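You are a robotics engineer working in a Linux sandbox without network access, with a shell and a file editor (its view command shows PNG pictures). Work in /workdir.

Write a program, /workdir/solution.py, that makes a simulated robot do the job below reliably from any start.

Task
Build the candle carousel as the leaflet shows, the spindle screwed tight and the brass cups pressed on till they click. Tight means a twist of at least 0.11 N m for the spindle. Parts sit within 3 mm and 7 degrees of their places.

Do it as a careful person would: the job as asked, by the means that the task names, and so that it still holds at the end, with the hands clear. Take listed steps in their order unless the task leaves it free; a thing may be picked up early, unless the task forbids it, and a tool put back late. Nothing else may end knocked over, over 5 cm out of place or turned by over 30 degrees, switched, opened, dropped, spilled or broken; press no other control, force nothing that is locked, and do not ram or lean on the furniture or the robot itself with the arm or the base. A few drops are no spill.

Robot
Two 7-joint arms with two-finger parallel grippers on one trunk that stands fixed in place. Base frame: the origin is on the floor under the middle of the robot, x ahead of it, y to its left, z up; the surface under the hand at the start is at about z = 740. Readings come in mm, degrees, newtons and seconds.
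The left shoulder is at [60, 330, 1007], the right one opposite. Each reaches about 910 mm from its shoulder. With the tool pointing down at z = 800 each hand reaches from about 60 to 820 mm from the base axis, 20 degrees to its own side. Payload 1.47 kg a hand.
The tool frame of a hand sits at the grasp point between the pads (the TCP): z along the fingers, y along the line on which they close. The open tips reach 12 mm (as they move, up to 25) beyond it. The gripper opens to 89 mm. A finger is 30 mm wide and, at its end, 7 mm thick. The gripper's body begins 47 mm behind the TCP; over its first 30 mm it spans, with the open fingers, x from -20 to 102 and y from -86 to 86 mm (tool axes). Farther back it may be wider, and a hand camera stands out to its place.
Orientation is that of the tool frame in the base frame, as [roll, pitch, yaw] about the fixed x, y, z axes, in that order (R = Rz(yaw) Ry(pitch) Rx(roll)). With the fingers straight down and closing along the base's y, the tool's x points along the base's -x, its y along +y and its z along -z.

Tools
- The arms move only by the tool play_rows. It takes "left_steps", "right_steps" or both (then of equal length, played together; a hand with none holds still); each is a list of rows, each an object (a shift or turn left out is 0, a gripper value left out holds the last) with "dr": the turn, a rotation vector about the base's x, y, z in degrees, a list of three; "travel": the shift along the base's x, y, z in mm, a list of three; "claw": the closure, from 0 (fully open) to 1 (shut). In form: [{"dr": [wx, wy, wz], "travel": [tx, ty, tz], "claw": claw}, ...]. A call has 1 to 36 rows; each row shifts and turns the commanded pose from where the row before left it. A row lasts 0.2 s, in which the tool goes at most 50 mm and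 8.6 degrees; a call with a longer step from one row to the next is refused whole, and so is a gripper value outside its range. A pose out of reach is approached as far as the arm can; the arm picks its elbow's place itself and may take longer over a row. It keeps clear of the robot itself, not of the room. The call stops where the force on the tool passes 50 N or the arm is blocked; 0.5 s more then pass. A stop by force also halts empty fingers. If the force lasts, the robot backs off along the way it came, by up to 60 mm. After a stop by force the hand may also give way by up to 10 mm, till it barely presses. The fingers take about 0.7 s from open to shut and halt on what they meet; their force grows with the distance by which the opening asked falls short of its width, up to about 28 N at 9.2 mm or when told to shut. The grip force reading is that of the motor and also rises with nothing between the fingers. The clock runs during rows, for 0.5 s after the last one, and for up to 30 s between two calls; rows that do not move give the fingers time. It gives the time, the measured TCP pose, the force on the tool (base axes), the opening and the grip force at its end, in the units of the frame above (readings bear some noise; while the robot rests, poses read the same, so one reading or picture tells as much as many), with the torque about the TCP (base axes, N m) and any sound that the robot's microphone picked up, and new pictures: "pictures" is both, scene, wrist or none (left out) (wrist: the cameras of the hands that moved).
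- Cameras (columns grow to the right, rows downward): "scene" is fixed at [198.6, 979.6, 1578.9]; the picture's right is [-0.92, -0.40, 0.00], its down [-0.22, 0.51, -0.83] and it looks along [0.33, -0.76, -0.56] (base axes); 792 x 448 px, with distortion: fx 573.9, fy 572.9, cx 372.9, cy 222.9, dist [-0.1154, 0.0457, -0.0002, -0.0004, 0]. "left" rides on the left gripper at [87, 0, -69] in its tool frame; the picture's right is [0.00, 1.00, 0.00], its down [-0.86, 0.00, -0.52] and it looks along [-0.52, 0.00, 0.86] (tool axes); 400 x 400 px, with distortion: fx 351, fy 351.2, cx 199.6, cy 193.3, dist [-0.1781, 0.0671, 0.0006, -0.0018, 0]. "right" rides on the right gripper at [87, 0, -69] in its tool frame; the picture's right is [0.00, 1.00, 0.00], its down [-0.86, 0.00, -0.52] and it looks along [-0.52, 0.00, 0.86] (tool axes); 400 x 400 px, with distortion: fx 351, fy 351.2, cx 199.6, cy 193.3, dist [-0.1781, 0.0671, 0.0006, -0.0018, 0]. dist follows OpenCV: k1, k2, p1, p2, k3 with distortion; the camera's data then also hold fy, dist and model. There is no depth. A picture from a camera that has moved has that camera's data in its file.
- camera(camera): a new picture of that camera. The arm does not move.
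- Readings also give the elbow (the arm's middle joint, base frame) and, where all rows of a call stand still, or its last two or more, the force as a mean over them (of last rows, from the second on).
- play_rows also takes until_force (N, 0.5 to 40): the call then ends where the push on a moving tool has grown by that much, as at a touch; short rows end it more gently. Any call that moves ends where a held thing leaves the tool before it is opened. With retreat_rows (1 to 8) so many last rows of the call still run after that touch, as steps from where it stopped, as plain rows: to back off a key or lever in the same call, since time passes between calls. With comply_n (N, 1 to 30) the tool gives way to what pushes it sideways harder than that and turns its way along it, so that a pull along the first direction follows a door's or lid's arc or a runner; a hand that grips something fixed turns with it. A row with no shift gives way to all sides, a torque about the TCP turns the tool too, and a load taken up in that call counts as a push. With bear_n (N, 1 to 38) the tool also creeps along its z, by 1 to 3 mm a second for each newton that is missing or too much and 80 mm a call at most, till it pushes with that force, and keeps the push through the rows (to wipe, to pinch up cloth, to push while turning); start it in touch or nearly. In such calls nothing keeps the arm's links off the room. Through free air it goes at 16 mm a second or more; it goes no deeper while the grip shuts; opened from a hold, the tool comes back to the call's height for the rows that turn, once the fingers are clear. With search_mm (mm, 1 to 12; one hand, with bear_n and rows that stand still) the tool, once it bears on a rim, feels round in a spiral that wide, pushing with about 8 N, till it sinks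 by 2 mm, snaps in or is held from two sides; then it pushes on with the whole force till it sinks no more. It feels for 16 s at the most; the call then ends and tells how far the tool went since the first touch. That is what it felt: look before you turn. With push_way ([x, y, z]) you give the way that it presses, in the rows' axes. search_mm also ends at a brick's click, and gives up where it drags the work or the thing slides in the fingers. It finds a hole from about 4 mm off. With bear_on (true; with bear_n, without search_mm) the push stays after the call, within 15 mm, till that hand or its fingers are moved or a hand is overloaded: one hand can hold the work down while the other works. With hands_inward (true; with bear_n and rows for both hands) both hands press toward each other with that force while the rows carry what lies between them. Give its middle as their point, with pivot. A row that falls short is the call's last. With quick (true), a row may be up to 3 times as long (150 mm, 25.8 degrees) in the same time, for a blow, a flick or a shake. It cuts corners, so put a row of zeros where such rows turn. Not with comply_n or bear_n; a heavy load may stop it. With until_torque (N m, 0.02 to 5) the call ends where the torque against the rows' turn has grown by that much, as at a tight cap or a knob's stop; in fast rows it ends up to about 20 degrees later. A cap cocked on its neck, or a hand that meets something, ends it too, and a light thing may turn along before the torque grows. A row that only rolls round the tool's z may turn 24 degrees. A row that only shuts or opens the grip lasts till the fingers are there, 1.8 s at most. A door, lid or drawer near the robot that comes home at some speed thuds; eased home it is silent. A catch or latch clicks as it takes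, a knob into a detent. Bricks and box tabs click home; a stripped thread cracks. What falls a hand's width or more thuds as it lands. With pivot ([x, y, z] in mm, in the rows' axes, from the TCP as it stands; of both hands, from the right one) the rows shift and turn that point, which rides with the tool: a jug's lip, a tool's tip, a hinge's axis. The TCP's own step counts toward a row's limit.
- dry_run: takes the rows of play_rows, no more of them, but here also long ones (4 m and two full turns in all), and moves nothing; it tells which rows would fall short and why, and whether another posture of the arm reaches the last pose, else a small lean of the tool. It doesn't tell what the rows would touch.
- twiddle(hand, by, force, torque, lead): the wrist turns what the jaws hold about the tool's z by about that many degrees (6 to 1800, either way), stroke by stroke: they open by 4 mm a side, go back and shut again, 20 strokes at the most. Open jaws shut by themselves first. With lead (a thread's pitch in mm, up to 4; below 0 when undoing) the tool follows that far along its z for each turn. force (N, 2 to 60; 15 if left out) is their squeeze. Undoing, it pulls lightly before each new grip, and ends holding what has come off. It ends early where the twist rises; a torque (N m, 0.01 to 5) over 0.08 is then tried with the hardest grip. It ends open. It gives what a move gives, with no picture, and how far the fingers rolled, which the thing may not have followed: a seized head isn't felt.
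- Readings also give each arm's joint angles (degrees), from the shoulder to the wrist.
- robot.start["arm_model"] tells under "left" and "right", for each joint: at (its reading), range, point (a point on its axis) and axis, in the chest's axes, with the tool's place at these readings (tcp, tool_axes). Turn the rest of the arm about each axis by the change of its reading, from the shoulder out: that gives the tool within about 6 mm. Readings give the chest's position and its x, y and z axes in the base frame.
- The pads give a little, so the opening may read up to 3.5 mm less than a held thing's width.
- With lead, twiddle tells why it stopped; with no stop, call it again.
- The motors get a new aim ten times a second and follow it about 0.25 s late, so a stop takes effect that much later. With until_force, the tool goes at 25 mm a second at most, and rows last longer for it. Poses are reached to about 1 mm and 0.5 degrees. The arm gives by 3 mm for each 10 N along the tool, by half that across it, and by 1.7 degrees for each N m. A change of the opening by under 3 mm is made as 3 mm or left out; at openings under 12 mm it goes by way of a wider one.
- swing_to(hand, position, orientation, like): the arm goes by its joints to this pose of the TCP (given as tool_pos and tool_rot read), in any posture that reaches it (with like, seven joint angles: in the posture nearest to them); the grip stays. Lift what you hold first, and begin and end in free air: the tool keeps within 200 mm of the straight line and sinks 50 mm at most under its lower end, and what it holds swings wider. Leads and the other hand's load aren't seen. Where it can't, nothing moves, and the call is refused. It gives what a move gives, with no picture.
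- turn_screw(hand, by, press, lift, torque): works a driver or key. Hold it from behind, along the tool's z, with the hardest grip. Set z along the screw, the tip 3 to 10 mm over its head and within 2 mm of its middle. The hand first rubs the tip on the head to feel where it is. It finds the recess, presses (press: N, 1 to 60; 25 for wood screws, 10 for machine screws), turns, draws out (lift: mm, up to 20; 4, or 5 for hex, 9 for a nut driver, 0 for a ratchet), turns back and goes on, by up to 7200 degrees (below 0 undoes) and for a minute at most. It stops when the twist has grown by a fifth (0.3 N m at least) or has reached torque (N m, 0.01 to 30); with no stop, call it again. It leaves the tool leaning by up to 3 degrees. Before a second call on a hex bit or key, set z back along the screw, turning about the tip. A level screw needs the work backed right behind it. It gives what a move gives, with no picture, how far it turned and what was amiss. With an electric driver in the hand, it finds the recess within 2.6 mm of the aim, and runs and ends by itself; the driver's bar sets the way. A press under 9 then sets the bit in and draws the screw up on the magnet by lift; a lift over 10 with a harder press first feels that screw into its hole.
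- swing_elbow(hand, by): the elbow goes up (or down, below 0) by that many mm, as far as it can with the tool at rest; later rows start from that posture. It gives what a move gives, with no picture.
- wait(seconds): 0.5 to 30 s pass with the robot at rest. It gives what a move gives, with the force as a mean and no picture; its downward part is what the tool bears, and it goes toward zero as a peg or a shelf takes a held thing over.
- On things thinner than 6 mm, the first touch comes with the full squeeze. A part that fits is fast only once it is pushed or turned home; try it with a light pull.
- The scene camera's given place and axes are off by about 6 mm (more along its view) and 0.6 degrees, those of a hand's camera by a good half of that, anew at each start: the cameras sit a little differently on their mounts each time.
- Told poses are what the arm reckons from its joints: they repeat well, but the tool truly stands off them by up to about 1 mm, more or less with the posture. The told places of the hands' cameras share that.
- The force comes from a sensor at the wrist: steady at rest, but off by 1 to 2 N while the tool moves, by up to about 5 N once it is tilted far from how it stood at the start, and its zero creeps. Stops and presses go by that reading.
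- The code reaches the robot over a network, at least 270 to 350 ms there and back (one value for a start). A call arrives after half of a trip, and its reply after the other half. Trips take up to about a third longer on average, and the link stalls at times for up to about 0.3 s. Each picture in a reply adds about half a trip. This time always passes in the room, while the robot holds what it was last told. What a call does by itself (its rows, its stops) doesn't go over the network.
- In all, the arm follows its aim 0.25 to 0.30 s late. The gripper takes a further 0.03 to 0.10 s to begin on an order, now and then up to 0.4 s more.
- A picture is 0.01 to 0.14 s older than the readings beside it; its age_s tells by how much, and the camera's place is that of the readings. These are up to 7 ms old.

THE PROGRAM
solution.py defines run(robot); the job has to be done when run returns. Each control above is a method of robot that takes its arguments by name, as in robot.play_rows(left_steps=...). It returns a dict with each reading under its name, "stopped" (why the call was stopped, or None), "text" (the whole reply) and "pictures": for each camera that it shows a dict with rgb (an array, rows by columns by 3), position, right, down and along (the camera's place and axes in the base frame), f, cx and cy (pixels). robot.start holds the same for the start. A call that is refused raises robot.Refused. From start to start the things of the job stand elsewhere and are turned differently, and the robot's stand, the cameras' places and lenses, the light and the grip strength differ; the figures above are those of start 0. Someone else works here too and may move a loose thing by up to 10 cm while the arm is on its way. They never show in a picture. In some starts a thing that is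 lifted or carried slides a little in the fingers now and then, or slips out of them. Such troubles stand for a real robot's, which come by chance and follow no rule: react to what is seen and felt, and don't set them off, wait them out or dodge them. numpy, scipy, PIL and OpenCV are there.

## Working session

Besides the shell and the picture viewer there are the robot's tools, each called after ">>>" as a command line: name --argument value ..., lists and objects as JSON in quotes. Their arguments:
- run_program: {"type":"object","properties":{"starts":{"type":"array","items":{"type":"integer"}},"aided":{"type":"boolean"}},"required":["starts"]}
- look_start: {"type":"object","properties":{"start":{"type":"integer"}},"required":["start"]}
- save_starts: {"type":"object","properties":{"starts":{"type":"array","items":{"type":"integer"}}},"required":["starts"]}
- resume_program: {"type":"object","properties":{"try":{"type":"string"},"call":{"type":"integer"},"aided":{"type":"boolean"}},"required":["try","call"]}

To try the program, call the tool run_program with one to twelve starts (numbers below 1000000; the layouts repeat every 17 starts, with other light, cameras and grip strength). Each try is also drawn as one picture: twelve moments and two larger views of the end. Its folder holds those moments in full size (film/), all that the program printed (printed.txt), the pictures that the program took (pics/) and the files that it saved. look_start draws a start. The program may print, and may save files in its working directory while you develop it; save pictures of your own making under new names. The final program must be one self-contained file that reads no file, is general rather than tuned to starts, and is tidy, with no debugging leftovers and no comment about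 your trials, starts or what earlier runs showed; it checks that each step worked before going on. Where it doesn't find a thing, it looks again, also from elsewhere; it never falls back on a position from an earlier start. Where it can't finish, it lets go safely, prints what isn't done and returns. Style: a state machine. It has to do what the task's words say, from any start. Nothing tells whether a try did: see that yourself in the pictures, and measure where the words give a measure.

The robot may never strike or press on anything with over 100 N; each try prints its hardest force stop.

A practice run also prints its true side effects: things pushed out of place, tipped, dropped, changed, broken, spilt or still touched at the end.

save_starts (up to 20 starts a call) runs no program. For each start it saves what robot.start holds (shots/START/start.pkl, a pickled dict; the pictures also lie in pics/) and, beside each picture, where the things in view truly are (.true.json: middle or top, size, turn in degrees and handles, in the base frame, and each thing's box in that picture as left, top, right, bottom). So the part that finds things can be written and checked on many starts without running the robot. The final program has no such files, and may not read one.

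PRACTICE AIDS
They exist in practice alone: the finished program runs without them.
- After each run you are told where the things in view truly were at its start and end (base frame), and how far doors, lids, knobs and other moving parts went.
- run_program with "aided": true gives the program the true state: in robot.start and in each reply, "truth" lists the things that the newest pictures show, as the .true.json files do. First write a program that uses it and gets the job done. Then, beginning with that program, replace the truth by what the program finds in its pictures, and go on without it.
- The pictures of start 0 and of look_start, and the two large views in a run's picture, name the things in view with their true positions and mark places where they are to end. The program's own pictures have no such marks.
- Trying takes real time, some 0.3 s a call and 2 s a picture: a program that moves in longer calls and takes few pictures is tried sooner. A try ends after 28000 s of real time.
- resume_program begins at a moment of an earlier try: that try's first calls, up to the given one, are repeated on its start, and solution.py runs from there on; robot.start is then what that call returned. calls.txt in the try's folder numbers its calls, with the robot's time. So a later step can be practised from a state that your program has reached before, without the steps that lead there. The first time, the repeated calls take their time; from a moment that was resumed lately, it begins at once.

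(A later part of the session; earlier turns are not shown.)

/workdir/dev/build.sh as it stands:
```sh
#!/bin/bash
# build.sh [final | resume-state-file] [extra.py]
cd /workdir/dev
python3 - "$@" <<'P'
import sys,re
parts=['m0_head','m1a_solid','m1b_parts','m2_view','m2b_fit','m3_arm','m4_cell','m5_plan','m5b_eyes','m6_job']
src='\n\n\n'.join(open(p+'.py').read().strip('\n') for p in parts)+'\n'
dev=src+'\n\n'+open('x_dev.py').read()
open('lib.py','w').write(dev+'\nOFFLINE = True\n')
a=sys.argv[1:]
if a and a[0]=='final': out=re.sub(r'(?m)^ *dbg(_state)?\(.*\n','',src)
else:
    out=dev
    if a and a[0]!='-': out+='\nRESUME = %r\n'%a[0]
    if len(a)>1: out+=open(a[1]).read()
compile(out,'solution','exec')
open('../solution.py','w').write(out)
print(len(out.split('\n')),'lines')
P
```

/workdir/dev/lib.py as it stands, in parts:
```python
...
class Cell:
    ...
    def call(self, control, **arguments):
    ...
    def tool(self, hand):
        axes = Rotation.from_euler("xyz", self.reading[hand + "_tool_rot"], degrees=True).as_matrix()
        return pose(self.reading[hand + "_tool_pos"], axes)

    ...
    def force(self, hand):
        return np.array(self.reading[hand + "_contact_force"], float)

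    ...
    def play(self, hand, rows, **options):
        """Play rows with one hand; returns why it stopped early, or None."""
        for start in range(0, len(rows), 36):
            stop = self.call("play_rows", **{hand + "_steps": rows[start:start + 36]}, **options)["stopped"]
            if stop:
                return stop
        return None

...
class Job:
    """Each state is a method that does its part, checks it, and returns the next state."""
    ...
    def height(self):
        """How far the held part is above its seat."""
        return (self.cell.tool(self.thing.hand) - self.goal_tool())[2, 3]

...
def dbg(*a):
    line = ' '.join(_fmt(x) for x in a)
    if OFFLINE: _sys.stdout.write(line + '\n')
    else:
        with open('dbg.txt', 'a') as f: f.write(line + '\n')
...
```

```bash
cd /workdir; cat runs/009_start0/dbg.txt | grep -v 'refit\|search' | cut -c1-200 | tail -n +4
```

```text
== calibrate call 21 t 42 real 43 cpu 21 None
calibrated 0.87 1517 (0.72 0.01 0.08 0.84 0.71 0.09 0.81 0.89 0.09 0.89) (([2.82 -3.05 -0.04] [-0.17 0.19 -0.09]) ([-0.92 -0.44 -0.24] [-0.01 0.55 -0.04]))
room [610.3 245.4 740.0] 0.10 0.97 657
== choose call 48 t 109 real 89 cpu 30 None
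base spots ((48.7 [370.0 210.0]) (49.7 [370.0 225.0]) (50.1 [370.0 195.0]))
== locate call 48 t 109 real 89 cpu 30 base
== pick call 52 t 121 real 97 cpu 31 base
pick left 3 56.6 [33.4 32.4 -1.28 106.9 -15.5 28.7 -134.0] [0.26 0.00 -0.97]
  before 0.92 467 0.76 (1.86 0.10)
  in None [0.30 -0.73 0.24] [-0.10 0.00 0.50]
  shut 5.50 6 26.8 [0.20 -0.40 0.60]
== bring call 61 t 150 real 123 cpu 41 base
bring 53.9 [25.2 4.05 -1.95 143.1 -5.04 47.7 -12.0] [-0.21 0.16 -0.97]
   call 66 play_rows stopped in row 8 (left hand): the force on the tool changed by as much as was asked; the commanded pose now lies on the row's line, as far along as the tool got ()
  lowered stopped in row 8 (left hand): the force on the tool changed by as much as was asked; the commanded pose now lies on the row's line, as far along as the tool got 0.53 [-0.30 -0.10 -2.60]
== find_carousel call 68 t 166 real 139 cpu 43 base
== choose call 72 t 172 real 144 cpu 44 base
== locate call 72 t 172 real 144 cpu 44 spindle
== pick call 76 t 179 real 151 cpu 46 spindle
pick left 0 23.4 [8.43 51.0 0.72 74.1 1.41 55.5 -74.0] [-0.01 -0.03 -1.00]
  before 0.92 391 0.95 (1.54 0.26)
  in None [-0.63 -0.90 -0.05] [-0.20 -0.30 0.50]
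  shut 13.6 14 28.4 [-0.10 -0.50 0.40]
== bring call 86 t 198 real 164 cpu 48 spindle
== hand_over call 86 t 198 real 164 cpu 48 spindle
meeting 39.5 [604.3 48.6 954.6] [-0.19 -0.81 -0.56] [0.30 0.50 -0.81] [-0.03 30.9 12.5 90.9 52.9 71.9 54.0] [22.2 6.23 6.27 113.4 31.6 32.9 112.0]
  held spindle 0.87 235 0.69 [-0.17 -0.77 -0.15] (0.81 0.55)
  held spindle 0.84 322 0.61 [0.85 -1.72 -0.99] (2.16 0.22)
  in None [-0.18 0.51 0.81] [0.10 -0.50 -0.20]
  shut 26.0 26 27.9 [2.10 -1.40 0.20]
== bring call 105 t 229 real 194 cpu 50 spindle
bring 7.03 [60.7 32.3 -0.94 81.1 0.55 66.5 104.0] [-0.00 -0.00 -1.00]
== aim call 108 t 236 real 201 cpu 51 spindle
  held spindle 0.81 237 0.84 [-0.26 1.04 0.47] (1.17 0.25)
  host base 0.93 281 [-2.23 1.04 -0.77] (2.57 0.14)
  aim [-0.72 1.68 -8.92] 0.16
  held spindle 0.85 236 0.84 [-0.24 0.09 0.17] (0.31 0.45)
  host base 0.90 269 [-0.26 0.07 -0.12] (0.30 0.09)
  aim [0.05 0.11 -0.37] 0.08
== mount call 121 t 251 real 215 cpu 51 spindle
   call 122 play_rows stopped in row 9 (right hand): the force on the tool changed by as much as was asked; the commanded pose now lies on the row's line, as far along as the tool got ()
  touch True 5.67 [0.10 -0.10 0.20]
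  thread None 5.07 [-0.60 -0.10 3.10] [31.8 38.3 40.1 80.1 -24.7 70.3 -105.6]
  thread None 4.17 [-0.20 -2.20 4.30] [62.0 32.4 -2.20 80.4 1.20 67.6 127.6]
== choose call 127 t 272 real 236 cpu 52 spindle
== tighten call 127 t 272 real 236 cpu 52 spindle
  tighten left [23.4 -23.6 -2.31 148.6 -1.04 55.1 -22.0] [0.40 -1.73 1.00]
  in None [0.30 0.21 0.35] [-0.30 -0.10 0.80]
  shut 26.0 26 27.9 [-0.30 -0.40 0.90]
  twiddle 1440.0 None [1.17 0.14 -1.05]
  twiddle 720.0 None [-0.73 0.34 -1.45]
   call 147 twiddle it turns too hard, or the strokes slip, at about 0.15 N m ()
  twiddle 164.0 it turns too hard, or the strokes slip, at about 0.15 N m [0.27 -0.06 -2.35]
  twiddle 0.00 None [-0.03 0.14 -0.55]
== tighten call 154 t 462 real 354 cpu 52 spindle
  tighten left [19.4 -23.6 1.91 148.5 0.90 55.1 -12.0] [-0.33 -0.24 -0.04]
  in None [-0.38 -0.16 0.21] [-0.60 0.40 0.00]
  shut 26.0 26 28.0 [-0.90 0.40 0.20]
  twists 0.00 (0.20 0.17)
== find_carousel call 170 t 487 real 372 cpu 52 spindle
   swing dq 7.59 [24.2 -2.60 -6.50 129.9 2.70 60.9 16.1] [16.6 -2.43 1.08 129.7 3.08 61.1 16.0]
== choose call 177 t 496 real 378 cpu 53 spindle
== locate call 177 t 496 real 378 cpu 54 cup
== pick call 182 t 508 real 388 cpu 57 cup
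pick left 5 11.6 [4.53 57.9 0.16 58.3 2.90 83.6 8.00] [-0.34 -0.03 -0.94]
  before 0.92 133 0.75 (0.88 1.41)
  in None [0.58 0.42 -0.75] [-0.30 0.20 -0.20]
  shut 22.4 23 27.8 [-0.60 0.00 0.00]
== bring call 193 t 527 real 403 cpu 61 cup
bring 5.69 [18.2 15.0 5.21 126.1 0.13 58.9 4.00] [-0.32 0.11 -0.94]
== aim call 197 t 534 real 411 cpu 61 cup
  held cup 0.78 56 0.71 [-0.87 0.24 2.42] (2.58 1.75)
  host base 0.71 189 [0.17 0.18 -0.65] (0.70 0.28)
  aim [-0.04 0.97 -7.16] 0.96
  held cup 0.83 64 0.66 [-1.12 -0.15 1.94] (2.24 1.33)
  host base 0.73 187 [0.05 0.07 -0.06] (0.10 0.66)
  aim [-0.33 -0.55 -0.42] 0.82
== mount call 209 t 550 real 429 cpu 63 cup
   call 210 play_rows stopped in row 7 (left hand): the force on the tool changed by as much as was asked; the commanded pose now lies on the row's line, as far along as the tool got ()
  touch True 1.70 [-0.70 0.30 -0.10]
end real 432
candle [610.8 194.0 778.8] [-0.00 0.00 1.00] 
candle [610.8 244.3 778.8] [-0.01 0.00 1.00] 
candle [611.3 294.3 777.6] [-0.01 0.01 1.00] 
base [370.3 208.4 761.3] [0.00 -0.00 1.00] 
hub [474.8 -268.0 775.2] [-0.00 0.00 1.00] 
vane [558.1 -367.3 753.7] [-0.95 -0.31 0.01] 
vane [678.3 -319.5 778.0] [-0.05 -0.01 1.00] 
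vane [572.2 -151.4 753.3] [0.02 -1.00 0.01] 
vane [397.3 66.3 753.8] [-0.99 -0.13 0.01] 
vane [401.3 -52.1 753.6] [-0.96 -0.28 0.01] 
vane [769.2 -277.7 771.2] [0.28 -0.96 -0.00] 
spindle [370.4 208.2 836.3] [0.00 -0.00 1.00] mounted
cup [498.8 -164.6 749.9] [-0.00 0.00 1.00] 
cup [412.2 173.2 772.8] [-0.00 -0.01 1.00] left
cup [730.0 273.1 749.7] [0.00 0.00 1.00] 
```

```bash
cd /workdir/dev
cat > e3.py <<'E'
def _mount(self):
    cell, thing, hand = self.cell, self.thing, self.thing.hand
    cell.call('wait', seconds=0.5)
    def rep(tag, stop): dbg(tag, stop and stop[:60], self.height(), cell.tool(hand)[:3,3], cell.force(hand), np.array(cell.reading[hand+'_ft_torque']), [l for l in cell.reading['text'].split('\n') if not l.startswith(('left','right','t:','chest'))])
    def tr(c):
        r=cell.call('camera', camera=c); dbg([(t['centre'],t['tilt']) for t in r['truth'] if t['name'] in('candle cup','carousel base')])
    for k in range(14):
        rep('push', cell.play(hand, [{'travel':[0,0,-1]}]))
        if 'click' in cell.reading['text']: break
    dbg(cell.reading['text'], list(cell.reading))
    for k in range(2): rep('push', cell.play(hand, [{'travel':[0,0,-1]}]))
    tr('right')
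    for k in range(5): rep('up', cell.play(hand, [{'travel':[0,0,2]}]))
    tr('right'); tr('left')
_mount.__name__='mount'
Job.mount=_mount
E
./build.sh /workdir/runs/009_start0/state_0209_mount.pkl e3.py
```

```text
2092 lines
```

>>> resume_program --try "009_start0" --call 210 --aided true

```text
start 0: the program ran to its end; ended at 578 s after 25 calls; force stops 0; side effects: carousel cup1 is still touched; picture: runs/010_start0/film.png
truly, at the start (base frame, mm): carousel base middle [587.0, 17.0, 756.0], turned -89.0 degrees; beeswax candle middle [610.0, 295.0, 777.0], turned -90.0 degrees; beeswax candle middle [610.0, 245.0, 777.0], turned -90.0 degrees; beeswax candle middle [610.0, 195.0, 777.0], turned -90.0 degrees; rotor hub middle [476.0, -269.0, 772.0], turned -162.0 degrees; rotor vane middle [412.0, 49.0, 750.0], turned 97.0 degrees; rotor vane middle [418.0, -67.0, 750.0], turned 106.0 degrees; rotor vane middle [591.0, -140.0, 750.0], turned -179.0 degrees; rotor vane middle [576.0, -381.0, 750.0], turned 108.0 degrees; rotor vane middle [783.0, -262.0, 763.0], turned -164.0 degrees; rotor vane middle [698.0, -320.0, 767.0], turned -180.0 degrees; candle cup middle [498.0, -165.0, 752.0], turned -30.0 degrees; candle cup middle [659.0, 269.0, 752.0], turned -128.0 degrees; candle cup middle [729.0, 274.0, 752.0], turned 19.0 degrees; spindle middle [704.0, 254.0, 754.0], turned 98.0 degrees; wick pin middle [691.0, 441.0, 823.0], turned -90.0 degrees
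truly, at the end (base frame, mm): carousel base middle [373.0, 207.0, 756.0], turned -10.0 degrees; beeswax candle middle [610.0, 295.0, 777.0], turned -90.0 degrees; beeswax candle middle [610.0, 245.0, 777.0], turned -90.0 degrees; beeswax candle middle [610.0, 195.0, 777.0], turned -90.0 degrees; rotor hub middle [476.0, -269.0, 772.0], turned -162.0 degrees; rotor vane middle [412.0, 49.0, 750.0], turned 97.0 degrees; rotor vane middle [418.0, -67.0, 750.0], turned 106.0 degrees; rotor vane middle [591.0, -140.0, 750.0], turned -179.0 degrees; rotor vane middle [783.0, -262.0, 763.0], turned -164.0 degrees; rotor vane middle [698.0, -320.0, 767.0], turned -180.0 degrees; candle cup middle [498.0, -165.0, 752.0], turned -30.0 degrees; candle cup middle [415.0, 172.0, 774.0], turned -153.0 degrees; candle cup middle [729.0, 274.0, 752.0], turned 19.0 degrees; spindle middle [373.0, 207.0, 857.0], turned 84.0 degrees; spacer middle [500.0, 505.0, 750.0], turned -90.0 degrees; thumb nut middle [580.0, 505.0, 748.0], turned 90.0 degrees
```

```bash
cd /workdir; cat $(ls -d runs/* | tail -1)/dbg.txt | grep -v '^right_\|^chest\|elbow' | cut -c1-260 | head -48
```

```text
== mount call 209 t 552 real 363 cpu 2 cup
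push None 1.70 [416.3 172.3 802.2] [-1.70 0.70 2.50] [-0.04 -0.06 0.00] ()
push None 1.70 [416.3 172.2 802.2] [-2.50 1.00 5.10] [0.00 -0.02 -0.01] ()
push None 1.60 [416.4 172.2 802.1] [-3.50 1.60 7.80] [0.01 0.01 0.00] ()
push None 1.60 [416.4 172.2 802.1] [-4.50 1.90 10.0] [0.02 0.03 -0.01] ()
push None 1.40 [416.8 171.7 801.9] [-4.80 2.20 12.4] [0.01 0.05 0.00] ()
push None 1.40 [416.8 171.7 801.9] [-4.70 2.20 12.4] [0.01 0.05 0.00] ()
push None 1.40 [417.8 171.8 801.9] [-4.20 2.10 14.1] [0.14 0.01 -0.01] ()
push None 1.30 [417.7 171.6 801.8] [-5.00 2.00 16.8] [0.14 0.07 -0.01] ()
push None 1.10 [417.8 171.6 801.6] [-6.00 2.50 19.1] [0.11 0.10 -0.01] ()
push None 0.50 [418.1 171.6 801.0] [-6.40 2.70 20.8] [0.15 0.13 -0.01] ()
push None 0.50 [418.2 171.6 801.0] [-7.70 3.20 24.4] [0.19 0.20 -0.02] ()
push None 0.40 [418.3 171.6 800.9] [-8.50 3.80 27.0] [0.16 0.22 -0.01] ()
push None -0.00 [418.6 171.5 800.5] [-8.20 3.50 27.8] [0.18 0.22 0.00] ()
push None -0.20 [418.6 171.3 800.3] [-7.40 3.00 28.5] [0.18 0.20 -0.02] ()
t: 569.0
left_tool_pos: [418.6, 171.3, 800.3]
left_tool_rot: [179.6, 20.8, -19.2]
left_contact_force: [-7.4, 3.0, 28.5]
left_ft_torque: [0.18, 0.2, -0.02]
left_opening: 22.4
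left_grip_force: 28.1
left_joint angles: [16.7, 16.2, 6.4, 124.6, 0.0, 60.0, 4.1]
left joints allow a turn about the tool's z of: [220.0, -180.0]
   call 225 play_rows None (heard: snap)
push None -0.80 [420.4 170.6 799.7] [-6.00 2.60 28.1] [0.12 -0.08 0.03] (heard: snap)
push None -0.80 [420.4 170.6 799.7] [-6.80 3.00 29.6] [0.12 -0.02 0.04] ()
(((373.0 207.0 756.0) 0) ((498.0 -165.0 752.0) 0) ((416.0 172.0 774.0) 0) ((729.0 274.0 752.0) 0))
up None -0.80 [420.4 170.6 799.7] [-5.00 2.10 24.3] [0.12 -0.07 0.01] ()
up None -0.80 [420.5 170.6 799.7] [-2.50 1.10 18.8] [0.10 -0.05 0.04] ()
up None -0.80 [420.4 170.6 799.7] [-1.80 0.70 16.8] [0.10 -0.09 0.05] ()
up None -0.80 [420.4 170.6 799.7] [0.00 0.00 11.6] [0.05 -0.18 0.06] ()
up None -0.80 [420.1 170.7 799.7] [1.50 -0.90 6.60] [0.03 -0.28 0.02] ()
(((373.0 207.0 756.0) 0) ((498.0 -165.0 752.0) 0) ((415.0 172.0 774.0) 0) ((729.0 274.0 752.0) 0))
(((373.0 207.0 756.0) 0) ((498.0 -165.0 752.0) 0) ((415.0 172.0 774.0) 0) ((729.0 274.0 752.0) 0))
end real 399
candle [610.8 194.0 778.8] [-0.00 0.00 1.00] 
candle [610.8 244.3 778.8] [-0.01 0.00 1.00] 
candle [611.3 294.3 777.6] [-0.01 0.01 1.00] 
base [370.3 208.4 761.3] [0.00 -0.00 1.00] 
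hub [474.8 -268.0 775.2] [-0.00 0.00 1.00] 
vane [558.1 -367.3 753.7] [-0.95 -0.31 0.01] 
vane [678.3 -319.5 778.0] [-0.05 -0.01 1.00] 
vane [572.2 -151.4 753.3] [0.02 -1.00 0.01] 
vane [397.3 66.3 753.8] [-0.99 -0.13 0.01] 
vane [401.3 -52.1 753.6] [-0.96 -0.28 0.01] 
vane [769.2 -277.7 771.2] [0.28 -0.96 -0.00] 
spindle [370.4 208.2 836.3] [0.00 -0.00 1.00] mounted
```

```bash
cd /workdir/dev; ls -la; wc -l m*.py x_dev.py off.py; cat build.sh
```

```text
total 332
drwxr-xr-x 2 agent agent   4096 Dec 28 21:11 .
drwxr-xr-x 8 agent agent   4096 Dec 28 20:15 ..
-rwxr-xr-x 1 agent agent    690 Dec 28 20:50 build.sh
-rw-r--r-- 1 agent agent   5776 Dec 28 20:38 dims.py
-rw-r--r-- 1 agent agent   1542 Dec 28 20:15 e1.py
-rw-r--r-- 1 agent agent   1274 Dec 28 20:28 e2.py
-rw-r--r-- 1 agent agent    935 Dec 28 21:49 e3.py
-rw-r--r-- 1 agent agent   1443 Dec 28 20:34 f1.pkl
-rw-r--r-- 1 agent agent   1251 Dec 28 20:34 f1.py
-rw-r--r-- 1 agent agent   2065 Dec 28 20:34 f2.pkl
-rw-r--r-- 1 agent agent   1812 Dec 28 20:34 f2.py
-rw-r--r-- 1 agent agent   2061 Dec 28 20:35 f3.py
-rw-r--r-- 1 agent agent 102966 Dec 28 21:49 lib.py
-rw-r--r-- 1 agent agent   4520 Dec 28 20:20 lib0.py
-rw-r--r-- 1 agent agent   2400 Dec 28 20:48 m0_head.py
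-rw-r--r-- 1 agent agent   2926 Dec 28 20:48 m1a_solid.py
-rw-r--r-- 1 agent agent  12834 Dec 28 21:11 m1b_parts.py
-rw-r--r-- 1 agent agent   8370 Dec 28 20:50 m2_view.py
-rw-r--r-- 1 agent agent  14788 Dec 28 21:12 m2b_fit.py
-rw-r--r-- 1 agent agent   9982 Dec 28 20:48 m3_arm.py
-rw-r--r-- 1 agent agent   7082 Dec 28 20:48 m4_cell.py
-rw-r--r-- 1 agent agent  10587 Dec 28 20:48 m5_plan.py
-rw-r--r-- 1 agent agent  14021 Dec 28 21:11 m5b_eyes.py
-rw-r--r-- 1 agent agent  16128 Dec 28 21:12 m6_job.py
-rw-r--r-- 1 agent agent   2661 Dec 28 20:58 off.py
-rw-r--r-- 1 agent agent   1167 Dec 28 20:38 t1.py
-rw-r--r-- 1 agent agent   1145 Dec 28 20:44 t2.py
-rw-r--r-- 1 agent agent    336 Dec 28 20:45 t3.py
-rw-r--r-- 1 agent agent    440 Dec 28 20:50 t4.py
-rw-r--r-- 1 agent agent    382 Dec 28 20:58 t5.py
-rw-r--r-- 1 agent agent    500 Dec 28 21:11 t6.py
-rw-r--r-- 1 agent agent   1863 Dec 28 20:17 tools.py
-rw-r--r-- 1 agent agent   2076 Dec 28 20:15 x_base.py
-rw-r--r-- 1 agent agent   3818 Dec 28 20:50 x_dev.py
-rw-r--r-- 1 agent agent   3157 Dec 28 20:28 x_kin.py
-rw-r--r-- 1 agent agent   2704 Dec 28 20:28 x_plan.py
   103 m0_head.py
    63 m1a_solid.py
   243 m1b_parts.py
   156 m2_view.py
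   271 m2b_fit.py
   187 m3_arm.py
   160 m4_cell.py
   212 m5_plan.py
   257 m5b_eyes.py
   331 m6_job.py
    76 x_dev.py
    50 off.py
  2109 total
#!/bin/bash
# build.sh [final | resume-state-file] [extra.py]
cd /workdir/dev
python3 - "$@" <<'P'
import sys,re
parts=['m0_head','m1a_solid','m1b_parts','m2_view','m2b_fit','m3_arm','m4_cell','m5_plan','m5b_eyes','m6_job']
src='\n\n\n'.join(open(p+'.py').read().strip('\n') for p in parts)+'\n'
dev=src+'\n\n'+open('x_dev.py').read()
open('lib.py','w').write(dev+'\nOFFLINE = True\n')
a=sys.argv[1:]
if a and a[0]=='final': out=re.sub(r'(?m)^ *dbg(_state)?\(.*\n','',src)
else:
    out=dev
    if a and a[0]!='-': out+='\nRESUME = %r\n'%a[0]
    if len(a)>1: out+=open(a[1]).read()
compile(out,'solution','exec')
open('../solution.py','w').write(out)
print(len(out.split('\n')),'lines')
P
```

```bash
cd /workdir/dev; cat m0_head.py m1a_solid.py m1b_parts.py
```

```text
"""Builds the candle carousel: base, spindle, cups, candles, hub and six vanes, in the leaflet's order."""
import copy
import heapq
import itertools
import math

import cv2
import numpy as np
from scipy.sparse.csgraph import dijkstra
from scipy.spatial import ConvexHull, cKDTree
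from scipy.spatial.transform import Rotation

# ---------------------------------------------------------------- geometry

EX, EY, EZ = np.eye(3)
TABLE = 740.0
HANDS = ("left", "right")
OTHER = {"left": "right", "right": "left"}
DOWN = np.diag([-1.0, 1.0, -1.0])


def norm(v, axis=-1):
    return np.linalg.norm(v, axis=axis)


def unit(v):
    v = np.asarray(v, float)
    return v / np.maximum(norm(v), 1e-9)[..., None]


def turn(vector):
    """Rotation matrix of a rotation vector in degrees."""
    return Rotation.from_rotvec(np.asarray(vector, float), degrees=True).as_matrix()


def turn_of(matrix):
    return Rotation.from_matrix(matrix).as_rotvec(degrees=True)


def rot_about(axis, degrees):
    a, i, j = np.radians(degrees), (axis + 1) % 3, (axis + 2) % 3
    R = np.zeros(np.shape(a) + (3, 3))
    R[..., axis, axis], R[..., i, i], R[..., j, j], R[..., j, i], R[..., i, j] = 1, np.cos(a), np.cos(a), np.sin(a), -np.sin(a)
    return R


def rot_y(degrees):
    return rot_about(1, degrees)


def rot_z(degrees):
    return rot_about(2, degrees)


def angle(a, b):
    return np.degrees(np.arccos(np.clip((unit(a) * unit(b)).sum(-1), -1, 1)))


def heading(v):
    return math.degrees(math.atan2(v[1], v[0]))


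def wrap(degrees, period=360):
    return (degrees + period / 2) % period - period / 2


def align(a, b):
    """Smallest rotation that takes direction a to direction b."""
    axis = np.cross(a, b)
    if norm(axis) < 1e-9:
        axis = np.cross(a, [0.3, 0.5, 0.8])
    return turn(unit(axis) * angle(a, b))


def pose(position=(0, 0, 0), rotation=None):
    T = np.eye(4)
    T[:3, 3] = position
    if rotation is not None:
        T[:3, :3] = rotation
    return T


def inv(T):
    return np.linalg.inv(T)


def put(T, points):
    return np.asarray(points, float) @ T[:3, :3].T + T[:3, 3]


def shifted(T, by):
    return pose(by) @ T


def turned(T, rotation, about):
    return pose(about - rotation @ about, rotation) @ T


def apart(A, B):
    """Distance (mm) and turn (degrees) between two poses."""
    return norm(A[:3, 3] - B[:3, 3]), norm(turn_of(A[:3, :3] @ B[:3, :3].T))


# ---------------------------------------------------------------- shapes of the parts and of the hand

GREY, WOOD, WALNUT, RED, GOLD, BLACK = range(6)


class Solid:
    """A convex piece of one material. Only the outlines of crisp pieces are matched to pictures."""

    def __init__(self, corners, material, crisp=True):
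        self.corners, self.material, self.crisp = np.asarray(corners, float), material, crisp
        self.hull = ConvexHull(self.corners)
        self.planes = np.unique(self.hull.equations.round(5), axis=0)
        self.middle = self.corners.mean(0)
        self.radius = norm(self.corners - self.middle).max()

    def distance(self, points):
        """Distance of points from the piece (at least); below zero inside."""
        return (points @ self.planes[:, :3].T + self.planes[:, 3]).max(-1)

    def cast(self, eye, rays):
        depth = np.full(len(rays), np.inf)
        close = np.flatnonzero(norm(np.cross(rays, self.middle - eye)) < self.radius * norm(rays))
        closing = rays[close] @ self.planes[:, :3].T
        reach = -(self.planes[:, :3] @ eye + self.planes[:, 3]) / np.where(closing == 0, 1e-12, closing)
        enter = np.where(closing < 0, reach, 0).max(1)
        leave = np.where(closing >= 0, reach, np.inf).min(1)
        depth[close] = np.where(enter < leave, enter, np.inf)
        return depth


def box(xs, ys, zs, material=BLACK, crisp=True):
    return Solid(list(itertools.product(xs, ys, zs)), material, crisp)


def lathe(profile, material, at=(0, 0, 0), crisp=True):
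    """A convex turned piece from (radius, height) pairs."""
    a = np.linspace(0, 2 * np.pi, 64 if max(profile)[0] > 30 else 28, endpoint=False)
    rings = [np.c_[r * np.cos(a), r * np.sin(a), np.full(len(a), z)] for r, z in profile]
    return Solid(np.concatenate(rings) + at, material, crisp)




def cast(eye, shapes, rays):
    """Depth, material and solid number of what each ray meets first among (solids, pose) shapes."""
    depth = np.full(len(rays), np.inf)
    material = np.full(len(rays), GREY)
    number = np.full(len(rays), -1)
    if not len(rays):
        return depth, material, number
    count, ahead = itertools.count(), unit(unit(rays).mean(0))
    widest = angle(rays, ahead).max()
    for solids, T in shapes:
        origin, local = (eye - T[:3, 3]) @ T[:3, :3], rays @ T[:3, :3]
        sights = np.array([solid.middle for solid in solids]) - origin
        sizes = np.array([solid.radius for solid in solids]) / norm(sights)
        in_sight = (sizes >= 1) | (angle(sights, ahead @ T[:3, :3]) < widest + np.degrees(np.arcsin(np.minimum(sizes, 1))))
        for solid, wanted, index in zip(solids, in_sight, count):
            if wanted:
                hit = solid.cast(origin, local)
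                nearer = hit < depth
                depth[nearer], material[nearer], number[nearer] = hit[nearer], solid.material, index
    return depth, material, number
def skin(solids, spacing):
    """Evenly spread surface points: position, normal, material and the area each stands for."""
    rng = np.random.default_rng(0)
    out = []
    for solid in solids:
        faces = solid.corners[solid.hull.simplices]
        areas = norm(np.cross(faces[:, 1] - faces[:, 0], faces[:, 2] - faces[:, 0])) / 2
        count = max(6, int(areas.sum() / spacing ** 2))
        face = rng.choice(len(faces), 12 * count, p=areas / areas.sum())
        points = np.einsum("nk,nkj->nj", rng.dirichlet([1, 1, 1], len(face)), faces[face])
        normals = solid.hull.equations[face, :3]
        where, chosen, gap = np.c_[points, normals * spacing], [0], np.inf
        for _ in range(count - 1):
            gap = np.minimum(gap, norm(where - where[chosen[-1]]))
            chosen.append(gap.argmax())
        rows = np.c_[points, normals, np.full((len(face), 2), [solid.material, areas.sum() / count])][chosen]
        for other in solids:
            if other is not solid:
                rows = rows[other.distance(rows[:, :3]) > 0.01]
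        out.append(rows)
    return np.concatenate(out)


def cloud_of(solids, spacing):
    points = np.concatenate([s.corners for s in solids] + [skin(solids, spacing)[:, :3]])
    return points[np.sort(np.unique((points / (0.5 * spacing)).round(), axis=0, return_index=True)[1])]


def tip_reach(opening):
    """How far the finger tips stand beyond the TCP."""
    return math.sqrt(56.9 ** 2 - (min(opening, 89) / 2 - 8.3) ** 2) - 31.5


def hand_boxes(inner, outer):
    """Middles and half sizes of boxes that hold the hand at all openings from inner to outer."""
    near, far, tip, back = inner / 2, outer / 2, max(tip_reach(inner), tip_reach(outer)), tip_reach(outer)
    spans = [((-31, 31), (-56, 56), (-100, -44)), ((-41, 41), (-56, 56), (-165, -100)),
             ((-61, -28), (-20, 20), (-124, -80)), ((69, 116), (-19, 19), (-104, -61)), ((35, 90), (-9, 9), (-130, -88))]
    for s in (-1, 1):
        spans += [((-15.3, 15.3), (s * near, s * (far + 7.3)), (back - 45, tip)),
                  ((-9, 9), (s * near, s * (far + 13.5)), (back - 45, tip - 4)),
                  ((-17, 17), (s * near, s * (far + 21)), (-47, tip - 37)),
                  ((-9, 9), (s * near, s * (57 + 0.75 * far)), (-55 - 0.85 * far, tip - 56))]
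    spans = np.array(spans, float)
    return spans.mean(2), np.ptp(spans, axis=2) / 2


def box_corners(boxes):
    return (boxes[0][:, None] + boxes[1][:, None] * np.array(list(itertools.product((-1, 1), repeat=3)))).reshape(-1, 3)


def box_points(boxes):
    """Points along all edges of the boxes."""
    out = []
    for middle, half in zip(*boxes):
        marks = np.array(list(itertools.product(*(np.linspace(-1, 1, int(h / 3.5) + 2) for h in half))))
        out.append(middle + half * marks[(abs(marks) == 1).sum(1) >= 2])
    return np.concatenate(out)


def box_gap(boxes, points):
    """Least distance from any of the points to the boxes; below zero inside."""
    if not len(points):
        return np.inf
    beyond = abs(points[:, None] - boxes[0]) - boxes[1]
    deepest = beyond.max(2).min()
    return deepest if deepest < 0 else math.sqrt((np.maximum(beyond, 0) ** 2).sum(2).min())


def hand_solids(opening):
    """The hand as cameras see it; its pads are exact enough to tell a camera's place on its mount."""
    tip, y = tip_reach(opening), opening / 2
    solids = []
    for s in (-1, 1):
        edge = [(15.4, tip - 45), (15.4, tip - 1.2), (14.2, tip)]
        solids += [Solid([(a * x, s * (y + t), z) for a in (-1, 1) for t in (0.4, 7.35) for x, z in edge], BLACK),
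                   box((-10, 10), (s * (y + 5), s * (y + 15)), (tip - 45, tip - 3), crisp=False),
                   box((-17, 17), (s * (y + 1), s * (y + 24)), (-50, tip - 34), crisp=False),
                   box((-9, 9), (s * (y + 10), s * (57 + 0.7 * y)), (-55 - 0.8 * y, tip - 52), crisp=False)]
    return solids + [box((-32, 32), (-55, 55), (-250, -46), crisp=False)]


LENS = pose((87, 0, -69), Rotation.from_matrix([[0, -0.855, -0.519], [1, 0, 0], [0, -0.519, 0.855]]).as_matrix())
LENS_BOX = [box((72, 112), (-15, 15), (-100, -64), crisp=False)]


class Grasp:
    """A pose of the tool in a part's frame. A fitting grasp is one with which the part can be mounted."""

    def __init__(self, tool, width, cost, fitting, play=12):
        self.tool, self.in_hand, self.width, self.cost, self.fitting = tool, inv(tool), width, cost, fitting
        self.opening = width + play
        self.boxes = hand_boxes(width, self.opening)


def pinches(spot, closing, down, width, depth, leans, cost=0.0, fitting=True, lean_cost=0.0):
    """Grasps that come along 'down', leant about the closing line, and reach 'depth' past the spot."""
    across = np.cross(closing, down)
    for lean, flip in itertools.product(leans, (1, -1)):
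        axes = turn(closing * lean) @ np.array([across, closing, down]).T
        side = -1 if lean > 0 else 1
        corner = spot + down * depth + across * side * (15 - abs(lean) / 3)
        tcp = corner - axes @ [15 * side, 0, tip_reach(width)]
        yield Grasp(pose(tcp, axes * [flip, flip, 1]), width, cost + lean_cost * abs(lean), fitting)


def askew(grasp, spot, rotation, cost):
    """The same grasp with the tool turned off square: the closing pads bring a light part into line."""
    other = Grasp(turned(grasp.tool, rotation, spot), grasp.width, grasp.cost + cost, False, 12 + 0.55 * norm(turn_of(rotation)))
    other.in_hand = grasp.in_hand
    return other


def directions(count):
    k = np.arange(count) + 0.5
    z = 1 - 2 * k / count
    return np.c_[np.sqrt(1 - z * z) * np.cos(2.39996 * k), np.sqrt(1 - z * z) * np.sin(2.39996 * k), z]


def all_round(attitudes, step):
    return np.array([rot_z(a) @ attitude for attitude in attitudes for a in np.arange(0, 360, step)])


class Kind:
    """A sort of part: its shape, the material and point it is found by, how it may rest and be held,
    and how deep its foot goes onto or into its host."""

    def __init__(self, name, solids, key, anchor, rests, grasps, depth, foot=(0, 0, 0), turned_part=True, grain=4.0):
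        self.name, self.solids, self.key, self.rests, self.round = name, solids, key, np.array(rests), turned_part
        self.anchor, self.foot, self.depth = np.array(anchor, float), np.array(foot, float), depth
        self.stands = name in ("base", "cup", "hub")
        self.cloud = cloud_of(solids, grain)
        self.hull = self.cloud[ConvexHull(self.cloud).vertices]
        self.reach = norm(self.hull - self.anchor).max()
        self.skin = skin(solids, math.sqrt(sum(s.hull.area for s in solids) / 130))
        self.spins = [pose(rotation=rot_z(a)) for a in range(0, 360, 20)] if turned_part else [np.eye(4)]
        self.grasps = [g for g in grasps if box_gap(hand_boxes(g.opening - 11, g.opening), put(inv(g.tool), self.cloud)) > 0]


BASE_TOP, STUD_CIRCLE, CUP_FLOOR, PIN_FOOT, HUB_SEAT, HUB_TOP, SLOT_INNER = 22.0, 55.0, 10.0, 157.0, 157.0, 44.0, 22.0
STUDS = [rot_z(a) @ EX * STUD_CIRCLE + EZ * BASE_TOP for a in (0, 120, 240)]
SLOTS = [pose(rotation=rot_z(a)) @ pose((SLOT_INNER, 0, HUB_TOP)) for a in range(0, 360, 60)]
UPRIGHT, OVERTURNED = np.eye(3), rot_y(180)
PITCH = turn(EX * 30.15)


def base_kind():
    solids = [lathe([(84.7, 4), (84.7, 15.9), (78.5, BASE_TOP)], WALNUT),
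              lathe([(2.9, BASE_TOP), (2.9, 31.8), (1.9, 33)], GOLD)]
    solids += [lathe([(2.3, 0), (2.3, 4.5), (1.3, 5.5)], GOLD, stud) for stud in STUDS]
    solids.append(lathe([(70, 0), (70, 4)], BLACK, crisp=False))
    grasps = pinches(EZ * 28, EY, -EZ, 6, 4, (0, 15, 30, 45), lean_cost=0.2)
    return Kind("base", solids, WALNUT, (0, 0, BASE_TOP), [UPRIGHT], grasps, 0, grain=6)


def spindle_kind():
    solids = [lathe([(15.8, 0), (15.8, 13), (7, 22.2)], WOOD), lathe([(6.9, 22.2), (6.9, 125.5)], WOOD),
              lathe([(6.9, 125.5), (12.8, 130), (12.8, 146), (6.8, 151)], WOOD), lathe([(6.8, 151), (6.8, PIN_FOOT)], WOOD),
              lathe([(2.2, PIN_FOOT), (2.2, 188), (1, 190)], GOLD)]
    grasps = []
    for height, cost in ((65, 0), (45, 2), (85, 3)):
        grasps += pinches(EZ * height, EY, EX, 14, 9, (0, 20, -20, 40, -40), cost, False, 0.05)
    grasps += pinches(EZ * 138, EY, -EZ, 26, 10, (0,))
    return Kind("spindle", solids, WOOD, (0, 0, 75), [UPRIGHT, *all_round([rot_y(91.3)], 6)], grasps, 11)


def cup_kind():
    solids = [lathe([(18.5, 0), (18.9, 1.5), (18.9, 9)], GOLD), lathe([(11.4, 9), (11.4, 24)], GOLD)]
    grasps = [*pinches(EZ * 17, EY, -EZ, 23, 7, (0, 10, 20, 30, 40, 50, 65), lean_cost=0.15),
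              *pinches(EZ * 17, EY, -EZ, 23, 7, (80, 90), 12, fitting=False),
              *pinches(EZ * 4, EY, -EZ, 38, 2, (0, 20, 40), 15, fitting=False),
              *pinches(EZ * 4, EY, EZ, 38, 4, (0, 20, 40, 60, 80), 10, fitting=False)]
    return Kind("cup", solids, GOLD, (0, 0, 10), [UPRIGHT, OVERTURNED, *all_round([rot_y(116), rot_y(90)], 20)], grasps, 5.5, grain=3)


def candle_kind():
    solids = [lathe([(6.9, 0), (6.9, 57.5), (2.7, 64.5)], GOLD)]
    grasps = [*pinches(EZ * 45, EY, -EZ, 14, 13, (0, 10, 20, 30, 45), lean_cost=0.1),
              *pinches(EZ * 43, EY, EX, 14, 5, (50, 35, 20), 6),
              *pinches(EZ * 14, EY, EX, 14, 5, (0, -20, -40, 20), 8, fitting=False),
              *pinches(EZ * 43, EY, EX, 14, 5, (0, -25), 8, fitting=False)]
    return Kind("candle", solids, GOLD, (0, 0, 35), [UPRIGHT, *all_round([rot_y(90)], 12)], grasps, 24 - CUP_FLOOR, grain=3)


def hub_kind():
    solids = [lathe([(46.9, 21.8), (47.9, 22.8), (47.9, HUB_TOP - 1), (46.9, HUB_TOP)], WOOD),
              lathe([(8.9, HUB_TOP), (8.9, 59.6), (4.5, 64)], RED), lathe([(17, 0), (17, 21.8)], WOOD, crisp=False)]
    grasps = [*pinches(EZ * 53, EY, -EZ, 18, 7, (0, 15, 30, 45, 60), lean_cost=0.2),
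              *pinches(EZ * 12, EY, EZ, 34, 7, (0, 25, 50, 70), 12, fitting=False),
              *pinches(EZ * 33 - EX * 36, EZ, EX, 22, 10, (0, 30), 15, fitting=False)]
    rests = [UPRIGHT, *all_round([rot_y(a) for a in (35, 90, 155)], 20)]
    return Kind("hub", solids, WOOD, (0, 0, 35), rests, grasps, 190 - HUB_SEAT, grain=5)


def vane_kind():
    blade = [(x, s * w, t) for x, w in ((32, 7.9), (83.4, 18.8), (92.5, 8.9)) for s in (-1, 1) for t in (-1.1, 1.1)]
    solids = [box((0, 35.6), (-1.9, 1.9), (0, 21.7), WOOD), box((0, 19.8), (-1.9, 1.9), (-21.6, 0), WOOD),
              Solid(np.array(blade) @ PITCH.T + EZ * 12.9, RED)]
    grasps = list(pinches(np.array([13.0, 0, 12]), EY, -EZ, 4, 9, (0, 15, 30, -15, -30), lean_cost=0.1))
    edge, face = PITCH[:, 1], PITCH[:, 2]
    for side, (x, depth, cost) in itertools.product((1, -1), ((72, 6, 0), (72, 0, 3), (60, 3, 4), (80, 2, 4))):
        spot = np.array([x, 0, 12.9])
        for grasp in pinches(spot, face, edge * side, 2.2, depth, range(-75, 76, 15), cost, False, 0.04):
            grasps.append(grasp)
            if x == 72:
                grasps += [askew(grasp, spot, turn(grasp.tool[:3, axis] * a), 0.5 * abs(a))
                           for axis, a in itertools.product((0, 2), (-30, -15, 15, 30))]
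    rests = all_round([UPRIGHT] + [rot_y(-10) @ turn(EX * a) for a in (90, -90, 60, -60, 120, -120)], 15)
    return Kind("vane", solids, RED, (65, 0, 12.9), rests, grasps, 21.6, (10, 0, -21.6), False, 3)


BASE, SPINDLE, CUP, CANDLE, HUB, VANE = base_kind(), spindle_kind(), cup_kind(), candle_kind(), hub_kind(), vane_kind()
KIT = {BASE: 1, CANDLE: 3, HUB: 1, VANE: 6, SPINDLE: 1, CUP: 3}


# ---------------------------------------------------------------- the workplace, measured from the candle rack


class Room:
    """The bolted racks, and the walls, leaflets and other kit that the arms have to keep off."""

    RACKS = [box((-15.8, 15.8), (-67.5, 67.5), (0, 22), WOOD), box((106.5, 141.5), (-585, -295), (0, 23.4), WOOD)]
    LEAFLETS = [Solid([(x, y, z) for y in ys for x, z in ((188, 0), (366, 270), (385, 0))], GREY, False)
                for ys in ((-368, 58), (333, 770))]
    OTHER_KIT = [box((62, 100), (178, 340), (0, 48), GREY, False), box((72, 90), (186, 330), (0, 165), GREY, False),
                 box((-128, 0), (243, 350), (0, 24), GREY, False), box((-150, 160), (385, 800), (0, 130), GREY, False)]
    RIGHT_WALL, BACK_WALL = -750.0, 388.0
    HOLES = [(0, y, 5) for y in (-50, 0, 50)]

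    def __init__(self, T):
        self.pose = T
        self.cloud = put(T, cloud_of(self.RACKS, 5))

    def gap(self, points):
        """Distance of each point from walls, leaflets and the other kit."""
        local = put(inv(self.pose), points)
        gaps = [local[..., 1] - self.RIGHT_WALL, self.BACK_WALL - local[..., 0]]
        return np.min(gaps + [solid.distance(local) for solid in self.LEAFLETS + self.OTHER_KIT], axis=0)

    def screens(self):
        return [(self.RACKS + self.LEAFLETS + self.OTHER_KIT, self.pose)]
```

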